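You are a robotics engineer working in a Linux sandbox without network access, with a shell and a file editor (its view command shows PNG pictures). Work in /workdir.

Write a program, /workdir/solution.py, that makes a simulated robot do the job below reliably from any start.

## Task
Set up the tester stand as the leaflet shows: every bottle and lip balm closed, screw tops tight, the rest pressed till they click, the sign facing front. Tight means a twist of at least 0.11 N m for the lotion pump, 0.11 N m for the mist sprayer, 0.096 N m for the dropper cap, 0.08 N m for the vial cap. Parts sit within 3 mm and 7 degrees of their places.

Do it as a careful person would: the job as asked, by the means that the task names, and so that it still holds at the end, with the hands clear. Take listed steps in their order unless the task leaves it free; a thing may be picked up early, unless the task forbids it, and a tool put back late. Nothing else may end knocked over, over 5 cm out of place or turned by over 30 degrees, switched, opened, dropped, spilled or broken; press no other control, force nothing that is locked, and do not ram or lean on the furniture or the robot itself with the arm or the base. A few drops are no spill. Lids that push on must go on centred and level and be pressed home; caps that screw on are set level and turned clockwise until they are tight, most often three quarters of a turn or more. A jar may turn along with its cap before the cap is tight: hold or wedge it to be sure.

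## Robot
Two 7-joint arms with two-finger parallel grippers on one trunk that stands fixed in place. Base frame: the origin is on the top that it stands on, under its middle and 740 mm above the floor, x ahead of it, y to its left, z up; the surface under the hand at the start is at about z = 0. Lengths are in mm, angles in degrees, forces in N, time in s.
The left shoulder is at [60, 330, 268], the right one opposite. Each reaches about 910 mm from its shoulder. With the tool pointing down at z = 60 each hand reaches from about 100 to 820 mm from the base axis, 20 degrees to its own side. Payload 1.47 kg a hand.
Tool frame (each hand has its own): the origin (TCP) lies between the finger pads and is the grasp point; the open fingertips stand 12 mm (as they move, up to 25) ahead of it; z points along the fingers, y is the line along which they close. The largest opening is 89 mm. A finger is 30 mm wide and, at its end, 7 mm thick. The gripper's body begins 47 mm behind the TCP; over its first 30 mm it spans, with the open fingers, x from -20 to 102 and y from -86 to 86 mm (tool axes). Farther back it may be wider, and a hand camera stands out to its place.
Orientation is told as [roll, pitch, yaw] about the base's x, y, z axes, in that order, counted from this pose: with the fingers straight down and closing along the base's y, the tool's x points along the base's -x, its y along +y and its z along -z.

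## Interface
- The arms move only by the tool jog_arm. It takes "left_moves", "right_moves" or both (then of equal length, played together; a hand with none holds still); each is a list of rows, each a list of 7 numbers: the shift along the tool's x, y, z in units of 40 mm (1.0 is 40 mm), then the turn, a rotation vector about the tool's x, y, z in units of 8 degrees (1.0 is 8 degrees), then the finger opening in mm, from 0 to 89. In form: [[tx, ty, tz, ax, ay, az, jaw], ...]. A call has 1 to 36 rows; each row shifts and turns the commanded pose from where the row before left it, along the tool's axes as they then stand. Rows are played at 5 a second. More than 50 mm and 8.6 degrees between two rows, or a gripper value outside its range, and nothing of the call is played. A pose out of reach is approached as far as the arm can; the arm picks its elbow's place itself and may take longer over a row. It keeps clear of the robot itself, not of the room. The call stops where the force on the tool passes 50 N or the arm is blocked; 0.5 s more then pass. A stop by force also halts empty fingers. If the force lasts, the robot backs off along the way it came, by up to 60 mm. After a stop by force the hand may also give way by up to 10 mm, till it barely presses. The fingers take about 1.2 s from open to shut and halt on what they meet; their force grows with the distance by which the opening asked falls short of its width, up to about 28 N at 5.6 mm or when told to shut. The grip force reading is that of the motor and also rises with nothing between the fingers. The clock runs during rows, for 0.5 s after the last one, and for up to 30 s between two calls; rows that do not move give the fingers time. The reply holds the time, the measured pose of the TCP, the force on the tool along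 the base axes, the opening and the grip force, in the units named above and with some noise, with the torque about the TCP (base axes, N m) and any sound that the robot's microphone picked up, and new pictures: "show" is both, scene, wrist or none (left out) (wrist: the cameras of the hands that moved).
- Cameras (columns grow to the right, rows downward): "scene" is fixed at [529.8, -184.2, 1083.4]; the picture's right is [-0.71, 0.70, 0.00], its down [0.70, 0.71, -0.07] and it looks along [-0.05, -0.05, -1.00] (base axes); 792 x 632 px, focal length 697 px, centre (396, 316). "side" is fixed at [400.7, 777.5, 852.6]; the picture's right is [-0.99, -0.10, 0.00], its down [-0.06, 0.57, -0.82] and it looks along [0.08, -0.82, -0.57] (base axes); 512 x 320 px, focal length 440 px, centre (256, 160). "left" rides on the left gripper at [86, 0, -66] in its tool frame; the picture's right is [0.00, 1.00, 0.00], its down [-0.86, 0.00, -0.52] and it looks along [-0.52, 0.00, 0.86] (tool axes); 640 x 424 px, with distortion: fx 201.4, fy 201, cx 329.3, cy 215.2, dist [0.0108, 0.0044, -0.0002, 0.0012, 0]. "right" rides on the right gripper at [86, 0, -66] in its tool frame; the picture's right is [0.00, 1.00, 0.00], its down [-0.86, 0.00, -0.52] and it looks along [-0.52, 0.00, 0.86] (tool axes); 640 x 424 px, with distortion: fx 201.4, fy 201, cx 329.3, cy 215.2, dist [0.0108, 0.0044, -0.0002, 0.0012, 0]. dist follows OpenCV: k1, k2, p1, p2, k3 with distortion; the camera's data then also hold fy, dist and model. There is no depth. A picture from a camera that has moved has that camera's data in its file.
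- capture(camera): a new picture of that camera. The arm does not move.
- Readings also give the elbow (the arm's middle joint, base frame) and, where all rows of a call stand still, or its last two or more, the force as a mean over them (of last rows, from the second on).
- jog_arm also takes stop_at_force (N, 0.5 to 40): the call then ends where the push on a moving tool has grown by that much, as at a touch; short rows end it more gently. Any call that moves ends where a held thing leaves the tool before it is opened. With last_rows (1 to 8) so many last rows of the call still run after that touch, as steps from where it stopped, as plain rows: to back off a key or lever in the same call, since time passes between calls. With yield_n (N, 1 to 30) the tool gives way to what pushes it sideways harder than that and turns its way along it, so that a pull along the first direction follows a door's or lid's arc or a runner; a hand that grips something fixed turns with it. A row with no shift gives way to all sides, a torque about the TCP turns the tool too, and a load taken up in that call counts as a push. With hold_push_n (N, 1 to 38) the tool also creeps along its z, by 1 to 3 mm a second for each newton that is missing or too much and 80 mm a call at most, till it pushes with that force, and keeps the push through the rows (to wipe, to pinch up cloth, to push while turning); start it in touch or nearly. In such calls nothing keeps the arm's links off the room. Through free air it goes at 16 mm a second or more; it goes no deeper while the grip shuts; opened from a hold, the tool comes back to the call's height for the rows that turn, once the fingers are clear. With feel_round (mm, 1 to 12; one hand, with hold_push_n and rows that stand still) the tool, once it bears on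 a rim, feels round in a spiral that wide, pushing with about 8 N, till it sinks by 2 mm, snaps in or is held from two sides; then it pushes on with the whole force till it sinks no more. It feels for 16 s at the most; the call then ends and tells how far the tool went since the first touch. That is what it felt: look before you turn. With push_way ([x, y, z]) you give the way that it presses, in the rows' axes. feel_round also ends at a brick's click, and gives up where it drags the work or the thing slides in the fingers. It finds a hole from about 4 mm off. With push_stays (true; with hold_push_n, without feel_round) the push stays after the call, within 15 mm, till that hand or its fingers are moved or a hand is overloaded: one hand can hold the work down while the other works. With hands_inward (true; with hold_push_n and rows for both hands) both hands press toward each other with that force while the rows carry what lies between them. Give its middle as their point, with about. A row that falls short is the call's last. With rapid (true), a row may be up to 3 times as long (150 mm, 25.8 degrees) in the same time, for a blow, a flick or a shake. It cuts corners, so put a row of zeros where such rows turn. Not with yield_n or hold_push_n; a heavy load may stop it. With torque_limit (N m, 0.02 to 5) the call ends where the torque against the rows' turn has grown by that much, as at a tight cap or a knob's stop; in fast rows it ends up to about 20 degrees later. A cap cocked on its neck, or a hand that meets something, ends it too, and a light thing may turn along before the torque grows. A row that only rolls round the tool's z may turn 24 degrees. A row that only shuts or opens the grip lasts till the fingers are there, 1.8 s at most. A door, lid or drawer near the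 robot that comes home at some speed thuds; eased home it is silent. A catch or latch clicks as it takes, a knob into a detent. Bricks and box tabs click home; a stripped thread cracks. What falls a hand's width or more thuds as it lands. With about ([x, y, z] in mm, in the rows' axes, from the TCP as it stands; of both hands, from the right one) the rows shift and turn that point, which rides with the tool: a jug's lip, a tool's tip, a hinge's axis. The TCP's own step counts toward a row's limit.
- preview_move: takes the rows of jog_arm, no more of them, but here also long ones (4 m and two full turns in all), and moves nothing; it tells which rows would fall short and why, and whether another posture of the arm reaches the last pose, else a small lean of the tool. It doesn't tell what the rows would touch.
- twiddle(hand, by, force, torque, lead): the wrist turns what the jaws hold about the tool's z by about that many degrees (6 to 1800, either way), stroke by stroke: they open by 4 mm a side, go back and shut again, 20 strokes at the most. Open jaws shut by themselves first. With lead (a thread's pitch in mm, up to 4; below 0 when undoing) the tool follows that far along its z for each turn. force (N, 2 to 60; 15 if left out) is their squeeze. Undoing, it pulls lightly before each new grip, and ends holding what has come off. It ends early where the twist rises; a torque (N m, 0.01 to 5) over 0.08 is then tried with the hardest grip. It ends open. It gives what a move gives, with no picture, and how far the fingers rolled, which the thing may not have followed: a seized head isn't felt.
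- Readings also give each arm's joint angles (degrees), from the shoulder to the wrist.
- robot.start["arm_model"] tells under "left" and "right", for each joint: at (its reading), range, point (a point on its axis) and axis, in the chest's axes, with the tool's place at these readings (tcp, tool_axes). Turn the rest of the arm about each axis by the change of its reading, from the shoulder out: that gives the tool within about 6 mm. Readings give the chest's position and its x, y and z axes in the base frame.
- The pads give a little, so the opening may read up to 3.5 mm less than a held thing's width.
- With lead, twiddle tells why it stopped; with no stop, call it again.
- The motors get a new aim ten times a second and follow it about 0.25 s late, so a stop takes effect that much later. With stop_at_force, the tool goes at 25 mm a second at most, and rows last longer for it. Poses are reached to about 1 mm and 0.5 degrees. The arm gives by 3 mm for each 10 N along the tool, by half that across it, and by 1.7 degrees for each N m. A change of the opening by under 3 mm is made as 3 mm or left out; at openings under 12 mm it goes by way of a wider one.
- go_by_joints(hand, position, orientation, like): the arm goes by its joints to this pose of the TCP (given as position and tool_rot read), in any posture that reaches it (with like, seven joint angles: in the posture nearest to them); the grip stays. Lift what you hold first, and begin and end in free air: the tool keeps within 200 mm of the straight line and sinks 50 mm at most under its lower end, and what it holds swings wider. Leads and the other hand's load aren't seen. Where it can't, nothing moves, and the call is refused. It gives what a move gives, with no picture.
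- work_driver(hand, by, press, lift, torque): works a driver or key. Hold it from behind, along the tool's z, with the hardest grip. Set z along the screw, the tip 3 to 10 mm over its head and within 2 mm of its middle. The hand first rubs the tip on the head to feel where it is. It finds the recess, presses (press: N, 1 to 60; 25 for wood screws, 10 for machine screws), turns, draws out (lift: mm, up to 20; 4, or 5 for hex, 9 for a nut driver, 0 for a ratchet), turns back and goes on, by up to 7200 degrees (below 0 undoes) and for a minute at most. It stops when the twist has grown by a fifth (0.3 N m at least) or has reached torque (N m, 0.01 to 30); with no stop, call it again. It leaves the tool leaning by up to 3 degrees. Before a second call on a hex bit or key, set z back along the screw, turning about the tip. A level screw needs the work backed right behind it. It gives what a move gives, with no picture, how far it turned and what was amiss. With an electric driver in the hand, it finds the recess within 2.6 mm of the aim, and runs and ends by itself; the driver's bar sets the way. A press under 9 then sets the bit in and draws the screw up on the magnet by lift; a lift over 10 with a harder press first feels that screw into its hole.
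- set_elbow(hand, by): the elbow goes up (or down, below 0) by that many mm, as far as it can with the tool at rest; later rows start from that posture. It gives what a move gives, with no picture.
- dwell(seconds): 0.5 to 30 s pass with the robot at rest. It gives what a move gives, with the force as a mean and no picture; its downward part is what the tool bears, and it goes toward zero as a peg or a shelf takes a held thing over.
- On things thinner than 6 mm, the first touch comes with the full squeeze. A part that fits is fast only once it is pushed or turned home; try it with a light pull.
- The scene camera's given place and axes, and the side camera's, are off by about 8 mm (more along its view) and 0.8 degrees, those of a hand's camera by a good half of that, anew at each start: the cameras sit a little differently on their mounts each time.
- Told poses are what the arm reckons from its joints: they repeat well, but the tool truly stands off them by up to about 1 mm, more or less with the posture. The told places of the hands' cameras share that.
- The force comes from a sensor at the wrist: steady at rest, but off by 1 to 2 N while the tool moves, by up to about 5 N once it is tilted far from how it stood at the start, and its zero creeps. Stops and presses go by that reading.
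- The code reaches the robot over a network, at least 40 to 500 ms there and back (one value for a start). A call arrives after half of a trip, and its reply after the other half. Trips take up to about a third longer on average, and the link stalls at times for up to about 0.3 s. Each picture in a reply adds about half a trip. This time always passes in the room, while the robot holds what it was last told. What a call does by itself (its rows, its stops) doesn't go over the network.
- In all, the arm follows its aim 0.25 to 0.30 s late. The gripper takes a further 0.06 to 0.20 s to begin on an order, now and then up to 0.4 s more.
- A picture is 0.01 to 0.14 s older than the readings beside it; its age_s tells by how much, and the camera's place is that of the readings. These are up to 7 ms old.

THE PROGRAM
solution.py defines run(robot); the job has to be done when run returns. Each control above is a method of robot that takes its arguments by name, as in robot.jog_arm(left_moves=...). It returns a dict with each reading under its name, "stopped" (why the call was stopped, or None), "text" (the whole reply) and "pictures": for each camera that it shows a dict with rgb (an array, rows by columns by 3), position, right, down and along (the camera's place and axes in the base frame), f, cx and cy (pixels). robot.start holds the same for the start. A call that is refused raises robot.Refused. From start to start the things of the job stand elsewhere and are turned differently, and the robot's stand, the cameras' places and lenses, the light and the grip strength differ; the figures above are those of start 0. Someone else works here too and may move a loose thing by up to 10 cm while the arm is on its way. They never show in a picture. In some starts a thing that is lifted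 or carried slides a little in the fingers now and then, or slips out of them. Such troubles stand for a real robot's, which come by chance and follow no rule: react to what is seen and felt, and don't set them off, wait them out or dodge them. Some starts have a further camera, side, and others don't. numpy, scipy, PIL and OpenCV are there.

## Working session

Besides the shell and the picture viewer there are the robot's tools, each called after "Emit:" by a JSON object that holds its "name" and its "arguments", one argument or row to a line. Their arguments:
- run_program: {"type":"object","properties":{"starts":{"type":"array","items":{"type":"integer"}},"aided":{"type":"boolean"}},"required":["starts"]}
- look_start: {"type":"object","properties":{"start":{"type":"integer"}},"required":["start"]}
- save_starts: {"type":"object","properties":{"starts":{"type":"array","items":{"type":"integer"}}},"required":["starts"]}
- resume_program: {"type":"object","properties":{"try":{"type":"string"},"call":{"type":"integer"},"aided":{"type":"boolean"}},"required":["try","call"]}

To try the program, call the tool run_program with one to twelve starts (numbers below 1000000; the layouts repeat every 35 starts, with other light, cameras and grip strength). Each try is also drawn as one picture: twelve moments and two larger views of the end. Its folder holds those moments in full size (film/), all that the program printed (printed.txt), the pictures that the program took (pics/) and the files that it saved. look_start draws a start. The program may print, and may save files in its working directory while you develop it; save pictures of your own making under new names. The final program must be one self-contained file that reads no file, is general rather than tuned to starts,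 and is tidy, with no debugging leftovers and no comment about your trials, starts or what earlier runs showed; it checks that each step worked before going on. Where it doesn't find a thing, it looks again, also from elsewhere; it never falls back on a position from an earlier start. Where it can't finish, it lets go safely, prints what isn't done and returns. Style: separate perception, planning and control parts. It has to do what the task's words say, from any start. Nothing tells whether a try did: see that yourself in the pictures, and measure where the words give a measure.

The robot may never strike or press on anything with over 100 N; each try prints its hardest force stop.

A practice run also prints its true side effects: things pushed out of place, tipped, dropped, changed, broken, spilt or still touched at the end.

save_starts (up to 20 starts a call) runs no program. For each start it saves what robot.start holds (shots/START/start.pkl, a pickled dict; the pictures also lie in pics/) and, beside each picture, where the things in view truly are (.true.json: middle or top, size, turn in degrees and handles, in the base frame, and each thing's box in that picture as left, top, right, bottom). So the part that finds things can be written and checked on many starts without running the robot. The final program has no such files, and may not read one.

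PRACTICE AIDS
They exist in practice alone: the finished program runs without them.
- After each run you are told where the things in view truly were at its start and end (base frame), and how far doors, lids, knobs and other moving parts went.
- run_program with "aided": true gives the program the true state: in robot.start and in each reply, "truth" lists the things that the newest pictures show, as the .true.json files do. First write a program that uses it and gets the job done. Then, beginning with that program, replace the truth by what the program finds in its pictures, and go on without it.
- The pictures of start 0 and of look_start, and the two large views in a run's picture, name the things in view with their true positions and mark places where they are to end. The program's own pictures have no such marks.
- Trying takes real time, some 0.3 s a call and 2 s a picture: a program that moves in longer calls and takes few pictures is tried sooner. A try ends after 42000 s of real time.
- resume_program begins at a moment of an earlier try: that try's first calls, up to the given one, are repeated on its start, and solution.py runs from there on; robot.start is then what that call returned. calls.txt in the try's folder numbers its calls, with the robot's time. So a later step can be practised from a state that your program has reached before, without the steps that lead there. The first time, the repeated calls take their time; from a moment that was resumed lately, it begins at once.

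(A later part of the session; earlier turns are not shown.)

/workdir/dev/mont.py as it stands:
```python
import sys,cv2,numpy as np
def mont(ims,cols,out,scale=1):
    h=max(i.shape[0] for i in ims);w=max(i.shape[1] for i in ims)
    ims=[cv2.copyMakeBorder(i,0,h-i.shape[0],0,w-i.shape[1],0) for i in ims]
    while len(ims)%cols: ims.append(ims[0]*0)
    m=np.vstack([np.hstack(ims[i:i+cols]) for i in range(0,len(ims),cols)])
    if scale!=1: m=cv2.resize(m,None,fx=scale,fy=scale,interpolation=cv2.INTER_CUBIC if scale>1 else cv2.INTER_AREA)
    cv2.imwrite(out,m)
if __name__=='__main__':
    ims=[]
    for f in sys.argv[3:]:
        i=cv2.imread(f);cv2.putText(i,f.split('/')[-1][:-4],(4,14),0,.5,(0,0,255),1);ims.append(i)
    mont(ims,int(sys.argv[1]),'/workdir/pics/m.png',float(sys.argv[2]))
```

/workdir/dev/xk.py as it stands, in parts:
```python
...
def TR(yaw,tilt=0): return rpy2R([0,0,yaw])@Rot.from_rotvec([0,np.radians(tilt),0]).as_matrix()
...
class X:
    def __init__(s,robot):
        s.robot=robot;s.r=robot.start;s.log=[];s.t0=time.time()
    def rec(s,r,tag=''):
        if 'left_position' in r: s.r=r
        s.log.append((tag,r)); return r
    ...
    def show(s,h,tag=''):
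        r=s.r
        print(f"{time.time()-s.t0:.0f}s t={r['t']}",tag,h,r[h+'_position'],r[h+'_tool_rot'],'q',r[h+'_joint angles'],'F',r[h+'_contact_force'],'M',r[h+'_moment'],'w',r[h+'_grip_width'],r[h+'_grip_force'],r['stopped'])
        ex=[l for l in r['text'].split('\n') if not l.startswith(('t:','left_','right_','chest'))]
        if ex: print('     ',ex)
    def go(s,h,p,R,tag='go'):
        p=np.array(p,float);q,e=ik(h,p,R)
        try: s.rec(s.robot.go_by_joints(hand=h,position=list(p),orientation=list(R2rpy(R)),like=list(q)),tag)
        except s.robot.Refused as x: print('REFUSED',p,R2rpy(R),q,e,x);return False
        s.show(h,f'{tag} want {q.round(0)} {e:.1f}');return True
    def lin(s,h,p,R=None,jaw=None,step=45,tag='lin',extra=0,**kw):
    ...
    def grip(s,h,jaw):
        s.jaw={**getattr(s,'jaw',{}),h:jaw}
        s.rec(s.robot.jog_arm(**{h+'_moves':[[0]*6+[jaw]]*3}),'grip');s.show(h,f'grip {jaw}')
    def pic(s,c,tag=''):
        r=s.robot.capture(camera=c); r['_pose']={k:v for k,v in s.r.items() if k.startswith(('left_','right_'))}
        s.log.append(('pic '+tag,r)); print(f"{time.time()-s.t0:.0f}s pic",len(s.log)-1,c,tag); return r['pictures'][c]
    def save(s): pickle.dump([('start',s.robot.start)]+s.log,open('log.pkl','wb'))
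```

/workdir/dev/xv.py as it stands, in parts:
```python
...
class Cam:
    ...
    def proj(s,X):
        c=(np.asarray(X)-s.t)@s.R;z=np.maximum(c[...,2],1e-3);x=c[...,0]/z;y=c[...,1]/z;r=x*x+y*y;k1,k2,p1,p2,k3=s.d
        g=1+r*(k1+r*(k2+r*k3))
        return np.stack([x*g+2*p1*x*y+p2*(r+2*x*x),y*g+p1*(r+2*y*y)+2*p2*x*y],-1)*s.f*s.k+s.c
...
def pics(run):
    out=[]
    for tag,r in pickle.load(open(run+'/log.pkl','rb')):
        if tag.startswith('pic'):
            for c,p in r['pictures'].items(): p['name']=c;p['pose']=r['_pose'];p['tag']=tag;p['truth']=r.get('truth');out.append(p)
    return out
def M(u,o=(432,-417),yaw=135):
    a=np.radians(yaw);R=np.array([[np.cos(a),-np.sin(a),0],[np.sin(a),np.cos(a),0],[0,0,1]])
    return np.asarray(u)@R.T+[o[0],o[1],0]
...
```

View /workdir/pics/m.png

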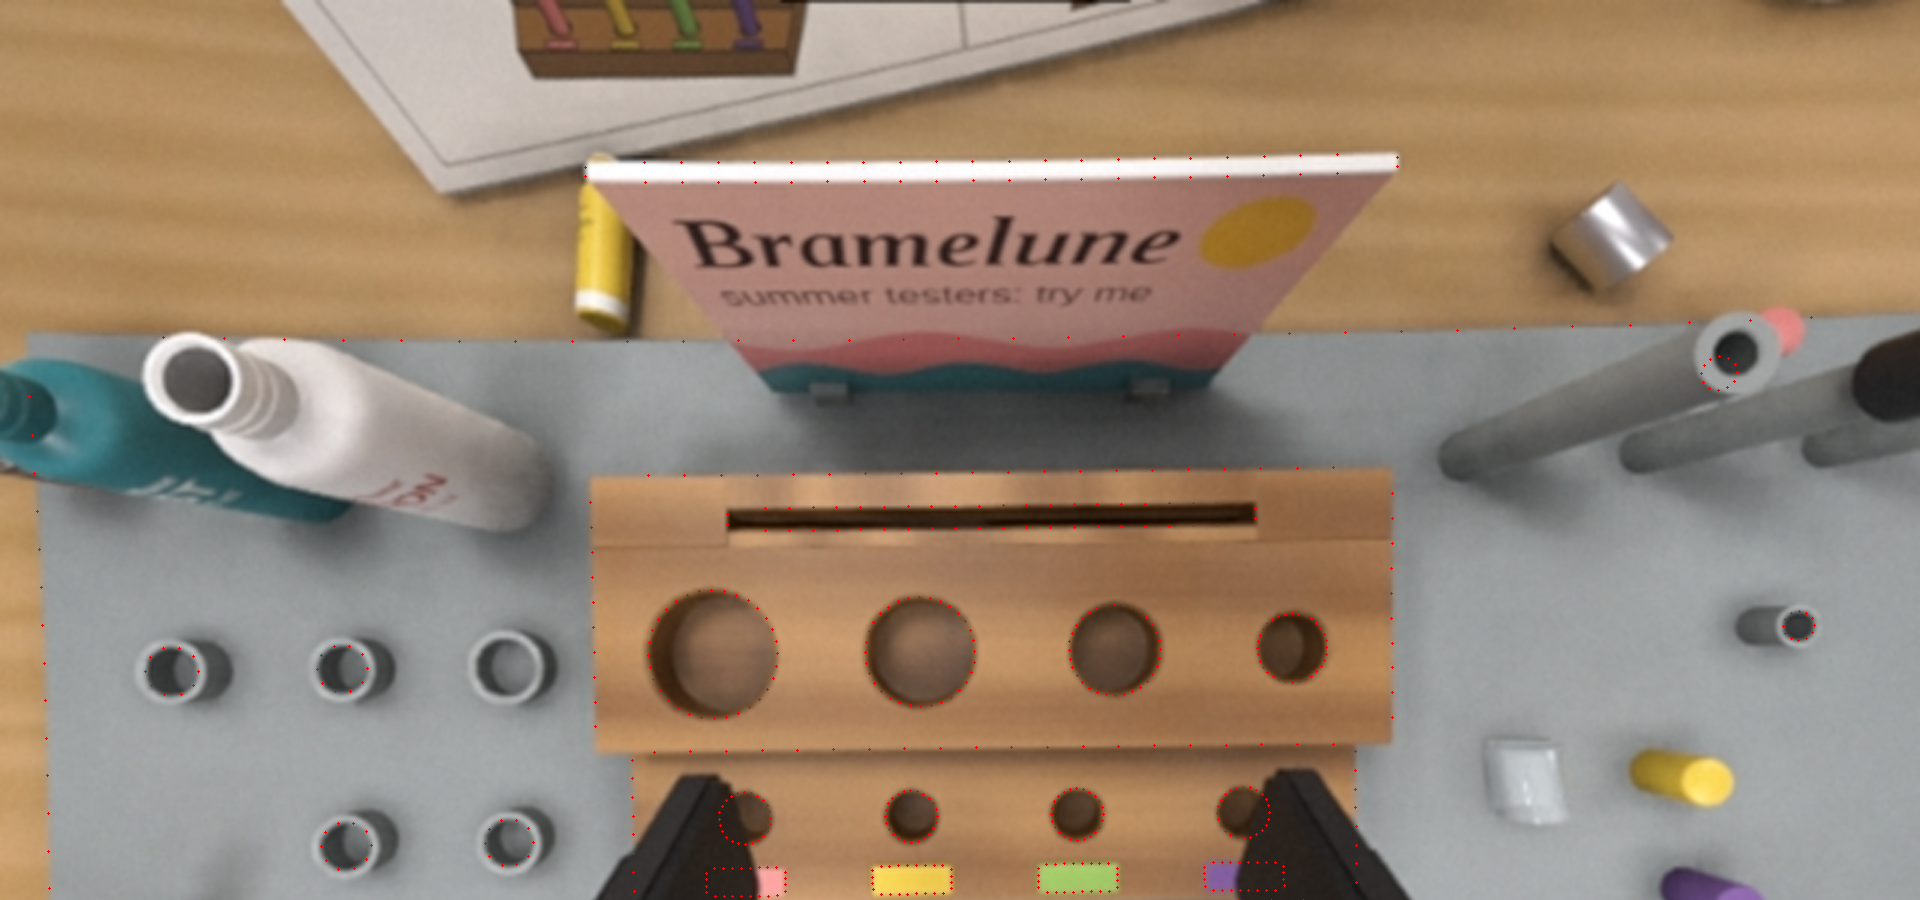

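```bash
cd /workdir; sed -i 's/    def __init__(s,robot):/    def __init__(s,robot):\n        import sys; sys.stdout=open("out.txt","w",buffering=1)/' dev/xk.py
cat > solution.py <<'E'
import sys; sys.path.insert(0,'/workdir/dev')
from xv import *
def run(robot):
    x=X(robot)
    W=lambda *u:M(u,(515.55,-332.75))
    def look(h,tgt,yaw,tilt,dist,offang=0,tag=''):
        R=TR(yaw,tilt);a=np.radians(31.1-offang);d=R@[-np.sin(a),0,np.cos(a)]
        p=np.array(tgt)-d*dist-R@[86,0,-66]
        if x.go(h,p+[0,0,100],R):
            x.lin(h,p,R);x.pic(h,tag);x.lin(h,p+[0,0,100],R)
    x.go('left',[330,150,330],TR(90))
    x.go('right',[450,-450,330],TR(100))
    # the right hand seen by the left camera
    x.go('right',[450,-130,250],TR(90))
    x.go('left',[450,40,290],TR(90,-45))
    for j in (89,40,20):
        x.grip('right',j);x.pic('left',f'hand{j}')
    x.go('right',[450,-130,250],TR(180))
    for j in (20,40,89):
        x.grip('right',j);x.pic('left',f'hand{j}')
    x.pic('side')
    x.go('left',[330,150,330],TR(90))
    look('right',W(252,90,80),225,-25,130,15,'sprayer')
    look('right',[591,-527,70],225,-25,140,15,'lotion')
    look('right',[660,-596,60],225,-25,140,15,'mist')
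    look('right',[621,-237,50],315,-25,130,15,'vial')
    # touch the mat
    p=W(-100,-140,60)+W(-180,0,0)-W(0,0,0)
    x.go('right',p+[0,0,100],TR(135));x.lin('right',p)
    for j in (89,40,20):
        x.grip('right',j);x.lin('right',[p[0],p[1],10],step=2,stop_at_force=4);x.rec(robot.dwell(seconds=.5));x.show('right');x.lin('right',[p[0],p[1],45])
    x.grip('right',89)
    x.go('right',[550,-450,330],TR(135))
    look('left',[358,-106,22],150,10,100,21,'pump')
    look('left',[279,-16,8],120,0,95,31,'roller')
    look('left',[339,-51,19],120,0,95,31,'vcap')
    look('left',[436,-153,22],120,0,100,10,'wide')
    look('left',[350,-261,20],225,20,150,11,'dropper')
    x.save()
E
```

```text
(no output)
```

Emit:
{"name": "run_program", "arguments": {
  "starts": [0]
}}

```text
start 0: the program ran to its end; ended at 86 s after 65 calls; force stops 0; side effects: none; picture: runs/006_start0/film.png
truly, at the start (base frame, mm): lotion bottle middle [591.0, -527.0, 53.0], turned 135.0 degrees; mist bottle middle [640.0, -576.0, 48.0], turned 135.0 degrees; serum bottle middle [683.0, -618.0, 40.0], turned 135.0 degrees; scent vial middle [615.0, -215.0, 40.0], turned 170.0 degrees; lip balm tube middle [682.0, -350.0, 38.0], turned 8.0 degrees; lip balm tube middle [753.0, -531.0, 38.0], turned -63.0 degrees; lip balm tube middle [737.0, -584.0, 38.0], turned -96.0 degrees; lip balm tube middle [627.0, -259.0, 38.0], turned -117.0 degrees; header sign middle [432.0, -417.0, 63.0], turned 135.0 degrees; lotion pump middle [358.0, -106.0, 22.0], turned -116.0 degrees; wide clear cover middle [436.0, -153.0, 22.0], turned 108.0 degrees; mist sprayer middle [274.0, -218.0, 60.0], turned 135.0 degrees; slim clear cover middle [156.0, -156.0, 11.0], turned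 -116.0 degrees; dropper cap middle [350.0, -261.0, 20.0], turned -123.0 degrees; roller insert middle [279.0, -16.0, 8.0], turned -61.0 degrees; vial cap middle [339.0, -51.0, 19.0], turned 75.0 degrees
truly, at the end (base frame, mm): lotion bottle middle [591.0, -527.0, 53.0], turned 135.0 degrees; mist bottle middle [640.0, -576.0, 48.0], turned 135.0 degrees; serum bottle middle [683.0, -618.0, 40.0], turned 135.0 degrees; scent vial middle [615.0, -215.0, 40.0], turned 170.0 degrees; lip balm tube middle [682.0, -350.0, 38.0], turned 8.0 degrees; lip balm tube middle [753.0, -531.0, 38.0], turned -63.0 degrees; lip balm tube middle [737.0, -584.0, 38.0], turned -96.0 degrees; lip balm tube middle [627.0, -259.0, 38.0], turned -117.0 degrees; header sign middle [432.0, -417.0, 63.0], turned 135.0 degrees; lotion pump middle [352.0, -103.0, 22.0], turned 153.0 degrees; wide clear cover middle [436.0, -153.0, 22.0], turned 108.0 degrees; mist sprayer middle [274.0, -218.0, 60.0], turned 135.0 degrees; slim clear cover middle [156.0, -156.0, 11.0], turned -116.0 degrees; dropper cap middle [350.0, -260.0, 20.0], turned 147.0 degrees; roller insert middle [279.0, -16.0, 8.0], turned -61.0 degrees; vial cap middle [336.0, -51.0, 19.0], turned 164.0 degrees
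```

```bash
cd /workdir/runs/006_start0; grep -v "go want" out.txt | cut -c1-200 | sed 's/ q \[[^]]*\]//' | grep -v "joints allow" | sed -n 14,70p; python3 /workdir/dev/mont.py 3 1 $(ls pics/*left.png | sed -n '2,7p')
```

```text
17s pic 16 side 
20s t=25.4 lin right [259.8, -233.3, 155.4] [0.0, -25.2, -135.3] F [0.1, -0.2, -0.4] M [0.03, 0.03, 0.03] w 88.9 0.1 None
21s pic 20 right sprayer
22s t=26.8 lin right [258.9, -232.4, 254.8] [0.0, -24.6, -135.3] F [0.1, 0.1, -0.4] M [-0.03, 0.02, 0.04] w 88.9 0.1 None
25s t=31.6 lin right [581.0, -537.9, 151.8] [0.1, -25.2, -135.3] F [0.0, 0.0, -0.4] M [-0.02, 0.02, 0.04] w 88.9 0.0 None
26s pic 24 right lotion
27s t=33.2 lin right [581.3, -536.6, 253.1] [0.1, -25.1, -135.1] F [0.2, -0.1, -0.4] M [0.0, 0.04, 0.05] w 88.9 0.2 None
REFUSED [ 650.24 -605.76  242.03] [   0.  -25. -135.] [-15.62  71.76 -19.19   3.68  -5.09 114.98 -70.79] 6.315485479213036 it found no way there; nothing moved
29s t=37.1 lin right [635.3, -251.1, 125.2] [0.1, -25.2, -45.1] F [0.2, 0.1, 0.2] M [0.01, 0.03, -0.01] w 88.9 0.1 None
30s pic 28 right vial
31s t=38.5 lin right [635.3, -252.2, 223.2] [-0.2, -24.5, -44.9] F [0.0, 0.0, -0.1] M [0.01, 0.0, -0.02] w 88.9 0.0 None
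REFUSED [ 812.53 -431.74  160.  ] [  0.   0. 135.] [-7.7  75.8  -0.03  9.15  0.03 94.94 37.3 ] 50.115945998216766 it found no way there; nothing moved
33s t=40.6 lin right [814.1, -431.2, 63.3] [0.0, -24.5, -44.9] F [0.2, 0.5, 0.8] M [-0.02, 0.03, -0.04] w 88.9 0.1 None
34s t=42.6 grip 89 right [813.1, -430.4, 61.6] [-0.2, -24.6, -44.9] F [0.2, 0.1, 0.0] M [-0.01, 0.01, -0.03] w 88.9 0.1 None
37s t=47.2 lin right [813.8, -430.5, 25.6] [-0.3, -24.5, -44.9] F [-0.1, 0.1, 0.7] M [0.01, 0.07, -0.03] w 88.9 0.0 stopped in row 20 (right hand): the 
40s t=48.3  right [813.9, -430.6, 25.6] [-0.2, -24.6, -44.9] F [0.2, 0.0, 0.3] M [0.02, 0.05, -0.02] w 88.9 0.0 None
42s t=49.3 lin right [812.3, -431.5, 44.9] [-0.1, -24.6, -44.9] F [0.1, 0.1, -0.1] M [-0.01, 0.01, -0.02] w 88.9 0.0 None
43s t=51.3 grip 40 right [812.4, -431.4, 45.0] [-0.1, -24.6, -44.9] F [0.2, 0.1, -0.2] M [-0.02, 0.01, -0.01] w 40.0 0.1 None
45s t=53.3 lin right [812.8, -431.7, 36.5] [-0.1, -24.5, -44.9] F [0.4, 0.6, 0.7] M [-0.01, -0.01, -0.01] w 40.0 0.1 stopped in row 7 (right hand): the 
49s t=54.4  right [812.7, -431.7, 36.6] [-0.1, -24.6, -44.9] F [0.0, 0.3, 0.5] M [-0.02, 0.02, -0.01] w 40.0 0.1 None
51s t=55.2 lin right [812.1, -431.7, 43.8] [-0.2, -24.5, -44.9] F [0.1, 0.2, -0.4] M [-0.02, 0.01, -0.01] w 40.0 0.0 None
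52s t=56.9 grip 20 right [812.2, -431.9, 45.3] [-0.2, -24.5, -44.9] F [0.1, 0.2, 0.0] M [-0.01, 0.02, -0.01] w 20.0 0.1 None
55s t=58.9 lin right [813.0, -432.1, 37.4] [-0.2, -24.5, -44.9] F [-0.3, 0.0, 0.8] M [-0.02, 0.02, -0.01] w 19.5 0.0 stopped in row 7 (right hand): the f
59s t=60.0  right [813.1, -432.0, 37.4] [-0.2, -24.5, -44.9] F [-0.1, 0.1, 0.4] M [-0.04, 0.03, -0.02] w 19.5 0.1 None
61s t=60.8 lin right [811.2, -432.3, 44.1] [-0.2, -24.5, -44.9] F [-0.3, 0.2, -0.1] M [-0.02, -0.05, -0.01] w 20.0 0.1 None
62s t=63.0 grip 89 right [811.7, -432.5, 45.0] [-0.1, -24.5, -44.9] F [0.1, 0.2, 0.0] M [-0.02, 0.0, -0.02] w 88.9 0.1 None
67s t=70.7 lin left [294.7, -68.5, 41.6] [-0.1, 9.7, 150.0] F [0.1, 0.5, -0.7] M [-0.07, 0.02, 0.0] w 88.9 0.1 None
68s pic 47 left pump
69s t=72.1 lin left [294.6, -69.3, 142.6] [0.1, 10.0, 150.0] F [0.2, 0.2, 0.0] M [-0.06, 0.04, 0.0] w 88.9 0.0 None
71s t=75.0 lin left [236.2, 57.8, 37.4] [0.1, -0.3, 120.0] F [-0.6, 0.2, -0.4] M [-0.06, -0.09, 0.0] w 88.9 0.0 None
72s pic 51 left roller
73s t=76.3 lin left [235.5, 59.0, 136.7] [-0.4, 0.2, 120.4] F [-0.3, 0.0, 0.0] M [-0.01, -0.04, 0.01] w 88.9 0.1 None
74s t=78.9 lin left [295.7, 23.6, 47.9] [-0.4, 0.0, 120.0] F [-0.3, 0.5, -1.0] M [-0.07, -0.04, 0.0] w 88.9 0.0 None
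75s pic 55 left vcap
76s t=80.3 lin left [296.0, 23.5, 148.9] [0.1, 0.1, 119.9] F [-0.4, 0.3, -0.2] M [-0.05, -0.06, 0.01] w 88.9 0.1 None
78s t=83.3 lin left [411.8, -109.9, 50.2] [0.0, 0.1, 119.9] F [0.1, 0.1, -0.3] M [-0.03, 0.02, 0.0] w 88.9 0.1 None
79s pic 59 left wide
80s t=85.4 lin left [410.3, -108.7, 147.1] [0.0, 0.1, 119.9] F [0.0, 0.3, -0.6] M [-0.04, 0.0, 0.01] w 88.9 0.0 None
REFUSED [ 309.   -302.    178.57] [   0.   20. -135.] [ 76.29  73.   -13.    10.96  -5.23 105.46 115.1 ] 14.903382044659997 it found no way there; nothing moved
```

View /workdir/pics/m.png

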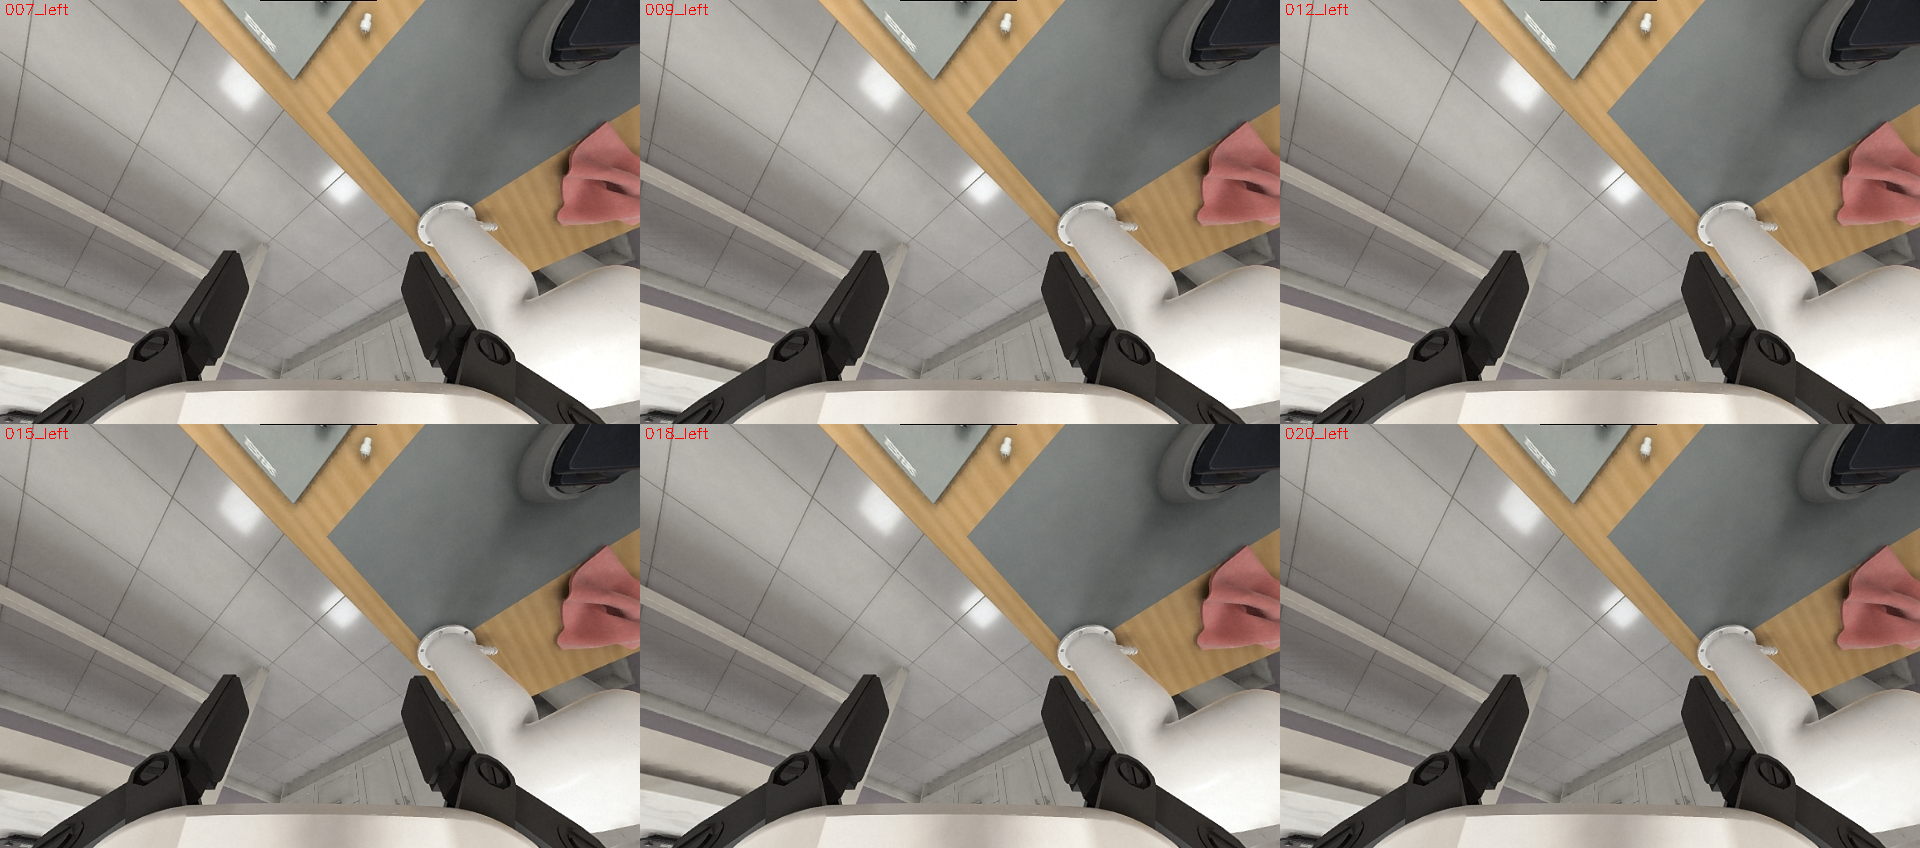

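```bash
cd /workdir; cat > dev/t4.py <<'E'
from xv import *
P=[p for p in pics('runs/006_start0') if not p['tag'].startswith('pic hand') and p['name']!='side']
mr,ml,o,yaw=pickle.load(open('runs/004_start0/cal2.pkl','rb'))
T={'sprayer':([274,-218,85],70),'lotion':([591,-527,65],110),'vial':([621,-237,45],100),'pump':([355,-104,22],120),'roller':([279,-16,8],50),'vcap':([339,-51,19],50),'wide':([436,-153,22],60)}
ims=[]
for p in P:
    c=Cam(p,mr if p['name']=='right' else ml);t,s=T[p['tag'][4:]]
    # virtual pinhole looking straight at the thing
    z=np.array(t)-c.t;d=np.linalg.norm(z);z/=d;x=c.R[:,0]-z*(c.R[:,0]@z);x/=np.linalg.norm(x);y=np.cross(z,x)
    g=np.linspace(-s/2,s/2,480);G=np.array(t)+g[None,:,None]*x+g[:,None,None]*y
    uv=c.proj(G).astype(np.float32);im=cv2.remap(p['rgb'][:,:,::-1],uv[...,0],uv[...,1],cv2.INTER_CUBIC)
    cv2.putText(im,f"{p['tag'][4:]} {s}mm d={d:.0f}",(4,14),0,.5,(0,0,255),1);ims.append(im)
mont(ims,4,'pics/m.png')
E
python3 dev/t4.py
```

```text
(no output)
```

View /workdir/pics/m.png

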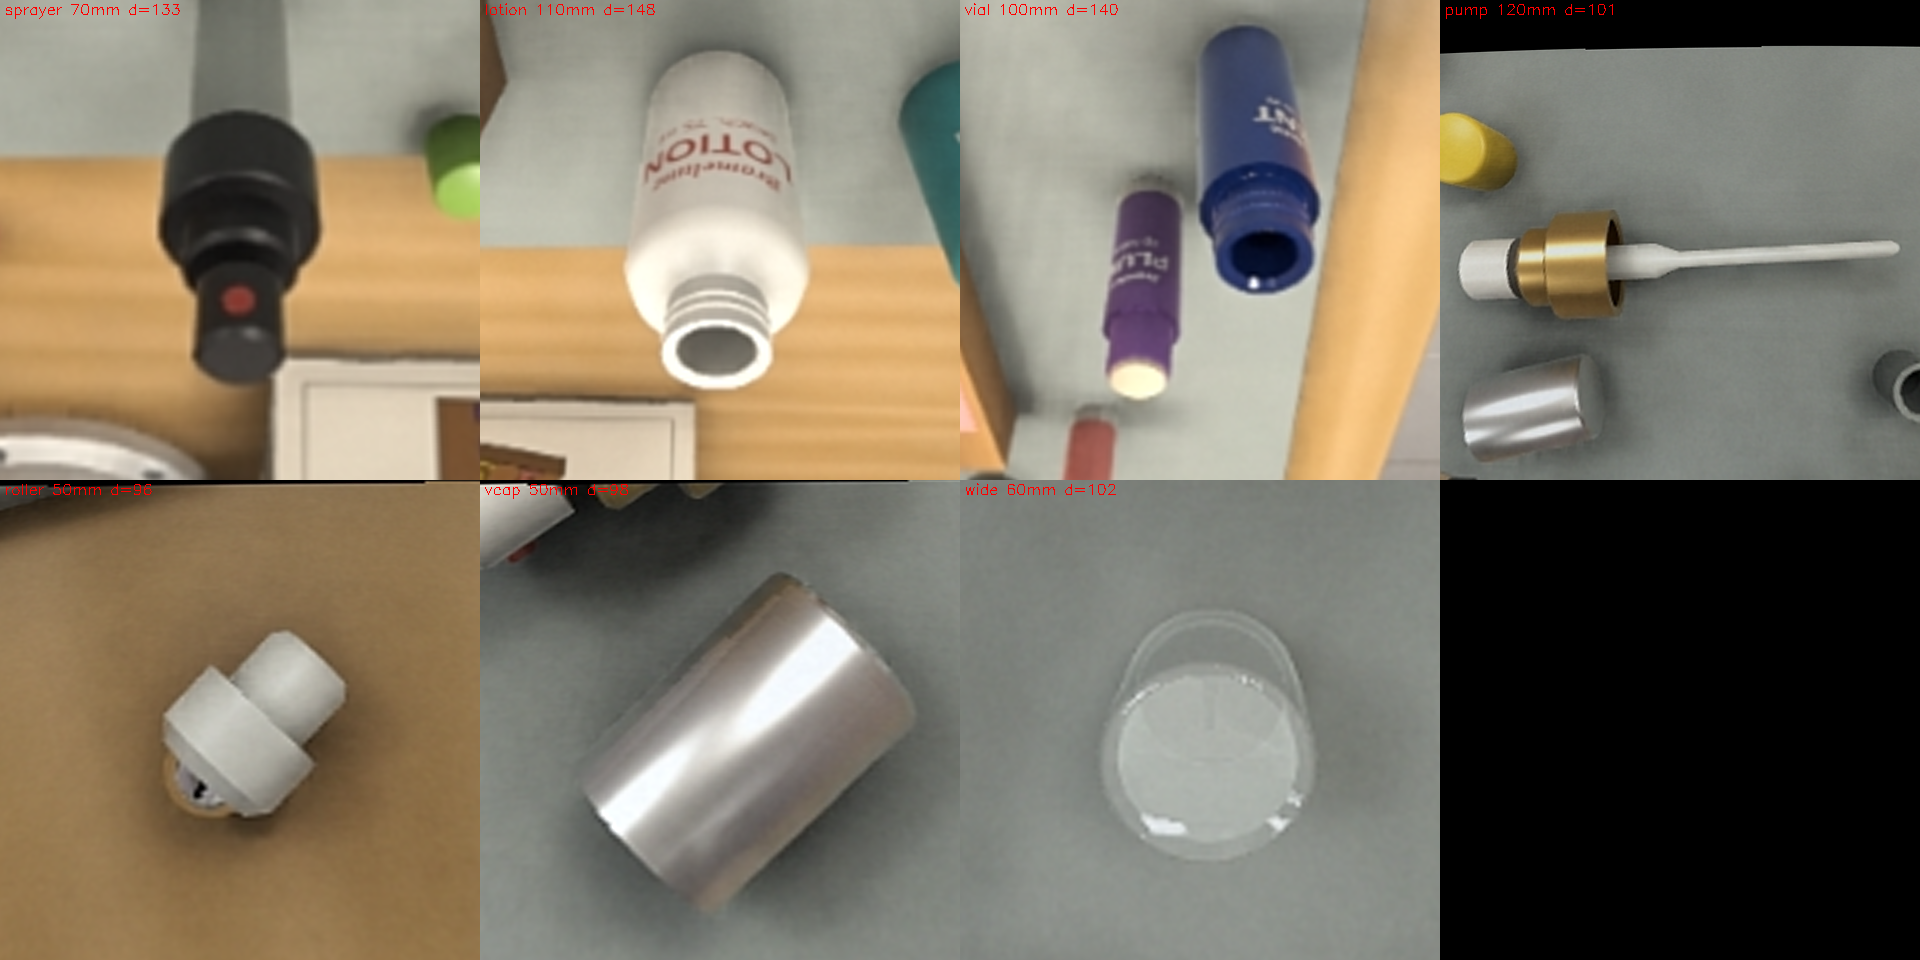

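```bash
cd /workdir; cat >> dev/xv.py <<'E'
def tip(w): return np.sqrt(3025-(w/2-9)**2)-30
def handpose(centre,axis,h_dir,tilt,w,pad=(0,6)):
    """tool pose that has the point `centre` at x=pad[0], pad[1] behind the fingertips"""
    R=TR(np.degrees(np.arctan2(h_dir[1],h_dir[0]))+180,tilt)
    return np.array(centre)-R@[pad[0],0,tip(w)-pad[1]],R
E
cat > solution.py <<'E'
import sys; sys.path.insert(0,'/workdir/dev')
from xv import *
def run(robot):
    x=X(robot)
    W=lambda *u:M(u,(515.55,-332.75))
    x.go('left',[330,150,330],TR(90))
    x.go('right',[450,-450,330],TR(100))
    x.go('right',[450,-170,330],TR(90))
    x.go('left',[450,0,200],TR(90,75))
    for j in (89,40,20):
        x.grip('right',j);x.pic('left',f'hand{j}')
    x.go('right',[450,-170,330],TR(180))
    for j in (20,40,89):
        x.grip('right',j);x.pic('left',f'hand{j}')
    up=np.array([0,0,1.])
    def show(tag,dz):
        x.lin('right',[450,-170,290+dz],TR(90));x.lin('right',[450,-70,290+dz]);x.pic('left',tag);x.lin('right',[450,-170,290+dz])
    for name,p,d,H,u in (('lotion',(591,-527),40,90,-92),('mist',(640,-576),34,80,-24),('serum',(683,-618),28,64,40),('vial',(615,-215),21,64,98)):
        z=8+H-32+tip(d);yaw=135 if name!='vial' else 45+180
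        x.lin('right',[*p,190],TR(135),jaw=d+20);x.lin('right',[*p,z],stop_at_force=8);x.grip('right',0);x.lin('right',[*p,190])
        show(name,H/2-32+tip(d))
        x.lin('right',W(u,16.4,220),TR(135));x.lin('right',W(u,16.4,z+50));x.pic('right',name+' over')
        x.lin('right',W(u,16.4,z),step=3,stop_at_force=6);x.grip('right',d+15);x.lin('right',W(u,16.4,220))
    x.lin('right',[274,-218,220],TR(135),jaw=45);x.lin('right',[274,-218,108-36+25],stop_at_force=8);x.grip('right',0);x.lin('right',[274,-218,230])
    show('sprayer',35)
    x.lin('right',W(-24,16.4,230),TR(135));x.pic('right','spr over')
    x.lin('right',W(-24,16.4,150),step=5,stop_at_force=4);x.pic('right','spr in')
    x.lin('right',W(-24,16.4,110),step=2,stop_at_force=4);x.pic('right','spr on')
    x.save()
E
```

```text
(no output)
```

Emit:
{"name": "run_program", "arguments": {
  "starts": [0]
}}

```text
start 0: the program ran to its end; ended at 156 s after 87 calls; force stops 0; side effects: testers mist is still touched; picture: runs/007_start0/film.png
truly, at the start (base frame, mm): lotion bottle middle [591.0, -527.0, 53.0], turned 135.0 degrees; mist bottle middle [640.0, -576.0, 48.0], turned 135.0 degrees; serum bottle middle [683.0, -618.0, 40.0], turned 135.0 degrees; scent vial middle [615.0, -215.0, 40.0], turned 170.0 degrees; lip balm tube middle [682.0, -350.0, 38.0], turned 8.0 degrees; lip balm tube middle [753.0, -531.0, 38.0], turned -63.0 degrees; lip balm tube middle [737.0, -584.0, 38.0], turned -96.0 degrees; lip balm tube middle [627.0, -259.0, 38.0], turned -117.0 degrees; header sign middle [432.0, -417.0, 63.0], turned 135.0 degrees; lotion pump middle [358.0, -106.0, 22.0], turned -116.0 degrees; wide clear cover middle [436.0, -153.0, 22.0], turned 108.0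 degrees; mist sprayer middle [274.0, -218.0, 60.0], turned 135.0 degrees; slim clear cover middle [156.0, -156.0, 11.0], turned -116.0 degrees; dropper cap middle [350.0, -261.0, 20.0], turned -123.0 degrees; roller insert middle [279.0, -16.0, 8.0], turned -61.0 degrees; vial cap middle [339.0, -51.0, 19.0], turned 75.0 degrees
truly, at the end (base frame, mm): lotion bottle middle [568.0, -409.0, 79.0], turned 135.0 degrees; mist bottle middle [521.0, -361.0, 74.0], turned 139.0 degrees; serum bottle middle [475.0, -315.0, 66.0], turned 135.0 degrees; scent vial middle [436.0, -275.0, 66.0], turned 170.0 degrees; lip balm tube middle [682.0, -350.0, 38.0], turned 8.0 degrees; lip balm tube middle [753.0, -531.0, 38.0], turned -63.0 degrees; lip balm tube middle [737.0, -584.0, 38.0], turned -96.0 degrees; lip balm tube middle [627.0, -259.0, 38.0], turned -117.0 degrees; header sign middle [431.0, -417.0, 63.0], turned 135.0 degrees; lotion pump middle [364.0, -109.0, 22.0], turned -27.0 degrees; wide clear cover middle [436.0, -153.0, 22.0], turned 108.0 degrees; mist sprayer middle [274.0, -218.0, 60.0], turned 135.0 degrees; slim clear cover middle [156.0, -156.0, 11.0], turned -116.0 degrees; dropper cap middle [366.0, -271.0, 20.0], turned -33.0 degrees; roller insert middle [279.0, -16.0, 8.0], turned -61.0 degrees; vial cap middle [336.0, -51.0, 19.0], turned 164.0 degrees
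```

```bash
cd /workdir/runs/007_start0; grep -v "go want" out.txt | sed 's/ q \[[^]]*\]//' | grep -E "grip|stopped|\['|REFUS" | grep -v "^ *\[\"right joints[^,]*,[^,]*$" | cut -c1-260; tail -8 out.txt | cut -c1-300; python3 /workdir/dev/mont.py 3 1 $(ls pics/*left.png | sed -n '2,7p;8p;11p;12p')
```

```text
8s t=11.9 grip 89 right [449.8, -169.8, 330.0] [0.1, 0.0, 90.2] F [0.0, -0.3, -0.1] M [0.04, 0.0, 0.0] w 88.9 0.0 None
10s t=13.9 grip 40 right [449.8, -169.8, 330.0] [0.1, 0.0, 90.2] F [0.1, -0.2, -0.1] M [0.03, 0.02, 0.0] w 40.0 0.0 None
12s t=15.7 grip 20 right [449.8, -169.8, 330.0] [0.1, 0.0, 90.2] F [0.0, -0.2, 0.0] M [0.02, 0.0, 0.01] w 20.0 0.1 None
15s t=19.6 grip 20 right [450.0, -169.9, 329.8] [0.2, 0.0, 179.9] F [0.1, -0.2, -0.1] M [0.02, 0.0, 0.0] w 20.0 0.0 None
17s t=21.6 grip 40 right [450.0, -169.9, 329.7] [0.2, 0.0, 179.9] F [0.1, -0.2, -0.1] M [0.03, 0.01, 0.0] w 40.0 0.0 None
19s t=23.8 grip 89 right [450.0, -169.9, 329.6] [0.2, 0.0, 179.9] F [0.1, -0.2, -0.2] M [0.02, 0.0, 0.0] w 88.9 0.1 None
29s t=34.5 grip 0 right [591.5, -528.0, 90.2] [-0.3, -0.2, 135.1] F [0.0, -0.1, 0.2] M [0.02, 0.0, 0.0] w 38.7 26.6 None
48s t=48.4 lin right [569.3, -410.5, 120.2] [-0.1, 0.0, 135.1] F [-0.4, 0.0, 0.4] M [0.01, 0.07, -0.01] w 38.7 27.0 stopped in row 10 (right hand): the force on the tool changed by as much as was asked; the commanded pose now lies on the row's line, as far alo
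      ["right joints allow a turn about the tool's z of: [180.0, -220.0]", "stopped in row 10 (right hand): the force on the tool changed by as much as was asked; the commanded pose now lies on the row's line, as far along as the tool got"]
50s t=50.0 grip 55 right [569.2, -410.5, 120.2] [-0.1, 0.0, 135.1] F [0.2, -0.1, 0.0] M [0.01, 0.03, 0.0] w 55.1 0.1 None
61s t=60.9 grip 0 right [640.4, -576.0, 81.2] [0.0, -0.1, 135.0] F [-0.6, 0.1, 2.0] M [0.01, 0.04, 0.02] w 32.8 27.8 None
79s t=73.6 lin right [521.3, -360.9, 107.3] [0.2, 0.2, 134.7] F [0.0, 0.1, 0.3] M [0.01, 0.02, 0.0] w 32.8 27.5 stopped in row 11 (right hand): the force on the tool changed by as much as was asked; the commanded pose now lies on the row's line, as far along a
      ["right joints allow a turn about the tool's z of: [140.0, -210.0]", "stopped in row 11 (right hand): the force on the tool changed by as much as was asked; the commanded pose now lies on the row's line, as far along as the tool got"]
81s t=75.2 grip 49 right [520.5, -359.8, 107.6] [0.2, 0.2, 134.7] F [0.1, 0.1, -0.1] M [-0.01, 0.0, 0.0] w 49.1 0.1 None
90s t=86.1 grip 0 right [683.6, -618.6, 65.0] [0.1, -0.1, 135.1] F [0.1, -0.4, 0.3] M [-0.05, 0.04, 0.0] w 28.1 28.3 None
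111s t=101.2 lin right [476.2, -315.6, 90.9] [0.3, -0.1, 134.8] F [-0.6, -0.3, 0.8] M [-0.02, 0.03, 0.01] w 28.1 27.7 stopped in row 11 (right hand): the force on the tool changed by as much as was asked; the commanded pose now lies on the row's line, as far a
      ["right joints allow a turn about the tool's z of: [130.0, -220.0]", "stopped in row 11 (right hand): the force on the tool changed by as much as was asked; the commanded pose now lies on the row's line, as far along as the tool got"]
113s t=102.8 grip 43 right [476.2, -315.6, 90.8] [0.3, -0.1, 134.8] F [0.2, 0.1, 0.0] M [-0.02, 0.02, 0.01] w 43.2 0.0 None
122s t=113.0 grip 0 right [614.9, -215.0, 66.1] [-0.1, 0.0, 135.0] F [0.1, -0.1, -0.1] M [-0.01, 0.05, -0.01] w 20.8 28.1 None
144s t=127.6 lin right [435.8, -275.0, 91.9] [0.1, 0.0, 135.2] F [0.3, 0.2, 0.3] M [-0.03, 0.04, 0.01] w 20.8 28.0 stopped in row 10 (right hand): the force on the tool changed by as much as was asked; the commanded pose now lies on the row's line, as far alon
      ["right joints allow a turn about the tool's z of: [120.0, -230.0]", "stopped in row 10 (right hand): the force on the tool changed by as much as was asked; the commanded pose now lies on the row's line, as far along as the tool got"]
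146s t=129.2 grip 36 right [435.8, -275.0, 91.9] [0.1, 0.0, 135.2] F [0.2, 0.3, -0.1] M [-0.05, 0.03, 0.01] w 35.9 0.2 None
148s t=132.9 lin right [301.4, -214.7, 219.2] [0.1, 0.8, 135.5] F [0.1, -0.1, -0.1] M [0.01, 0.01, 0.0] w 44.7 0.1 stopped in row 4 (right hand): the arm was blocked (forearm on something outside); the commanded pose is now the measured one
      ["right joints allow a turn about the tool's z of: [150.0, -320.0]", 'the right forearm leant on something, up to 55 N', 'hardest press of base, trunk or arm so far: 49 N', 'stops so far: 1', 'stopped in row 4 (right hand): the arm was blocked (forearm o
155s t=140.3 grip 0 right [273.6, -218.4, 97.2] [0.1, 0.8, 135.5] F [0.3, 0.0, -0.2] M [-0.01, 0.05, 0.01] w 23.9 27.2 None
158s t=141.6 lin right [272.5, -218.3, 166.7] [0.6, 1.3, 135.8] F [0.3, 0.1, -0.2] M [-0.02, 0.04, 0.0] w 23.9 0.0 stopped in row 3 (right hand): the arm was blocked (forearm on something outside); the commanded pose is now the measured one
      ["right joints allow a turn about the tool's z of: [150.0, -310.0]", 'the right forearm leant on something, up to 40 N', 'hardest press of base, trunk or arm so far: 49 N', 'stops so far: 2', 'stopped in row 3 (right hand): the arm was blocked (forearm o
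171s t=156.0 lin right [521.9, -361.5, 138.5] [-0.1, 0.1, 134.9] F [0.2, -0.2, 0.1] M [0.02, -0.01, 0.0] w 0.0 22.1 stopped in row 9 (right hand): the force on the tool changed by as much as was asked; the commanded pose now lies on the row's line, as far alon
      ["right joints allow a turn about the tool's z of: [140.0, -210.0]", 'hardest press of base, trunk or arm so far: 49 N', 'stops so far: 2', "stopped in row 9 (right hand): the force on the tool changed by as much as was asked; the commanded pose now lies
      ["right joints allow a turn about the tool's z of: [130.0, -210.0]", 'hardest press of base, trunk or arm so far: 49 N', 'stops so far: 2']
165s pic 82 right spr over
167s t=153.5 lin right [521.4, -361.4, 149.8] [-0.1, 0.1, 134.9] q [22.7, 4.6, -27.0, 125.8, 2.8, 50.1, 39.1] F [0.2, 0.1, -0.3] M [-0.01, 0.02, 0.0] w 0.0 22.1 None
      ["right joints allow a turn about the tool's z of: [170.0, -210.0]", 'hardest press of base, trunk or arm so far: 49 N', 'stops so far: 2']
168s pic 84 right spr in
171s t=156.0 lin right [521.9, -361.5, 138.5] [-0.1, 0.1, 134.9] q [22.5, 5.9, -26.8, 126.4, 3.6, 48.3, 38.5] F [0.2, -0.2, 0.1] M [0.02, -0.01, 0.0] w 0.0 22.1 stopped in row 9 (right hand): the force on the tool changed by as much as was asked; the commanded pose now lies on the row's line, as far
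      ["right joints allow a turn about the tool's z of: [140.0, -210.0]", 'hardest press of base, trunk or arm so far: 49 N', 'stops so far: 2', "stopped in row 9 (right hand): the force on the tool changed by as much as was asked; the commanded pose now lies on the row's line, as far along as the 
172s pic 86 right spr on
```

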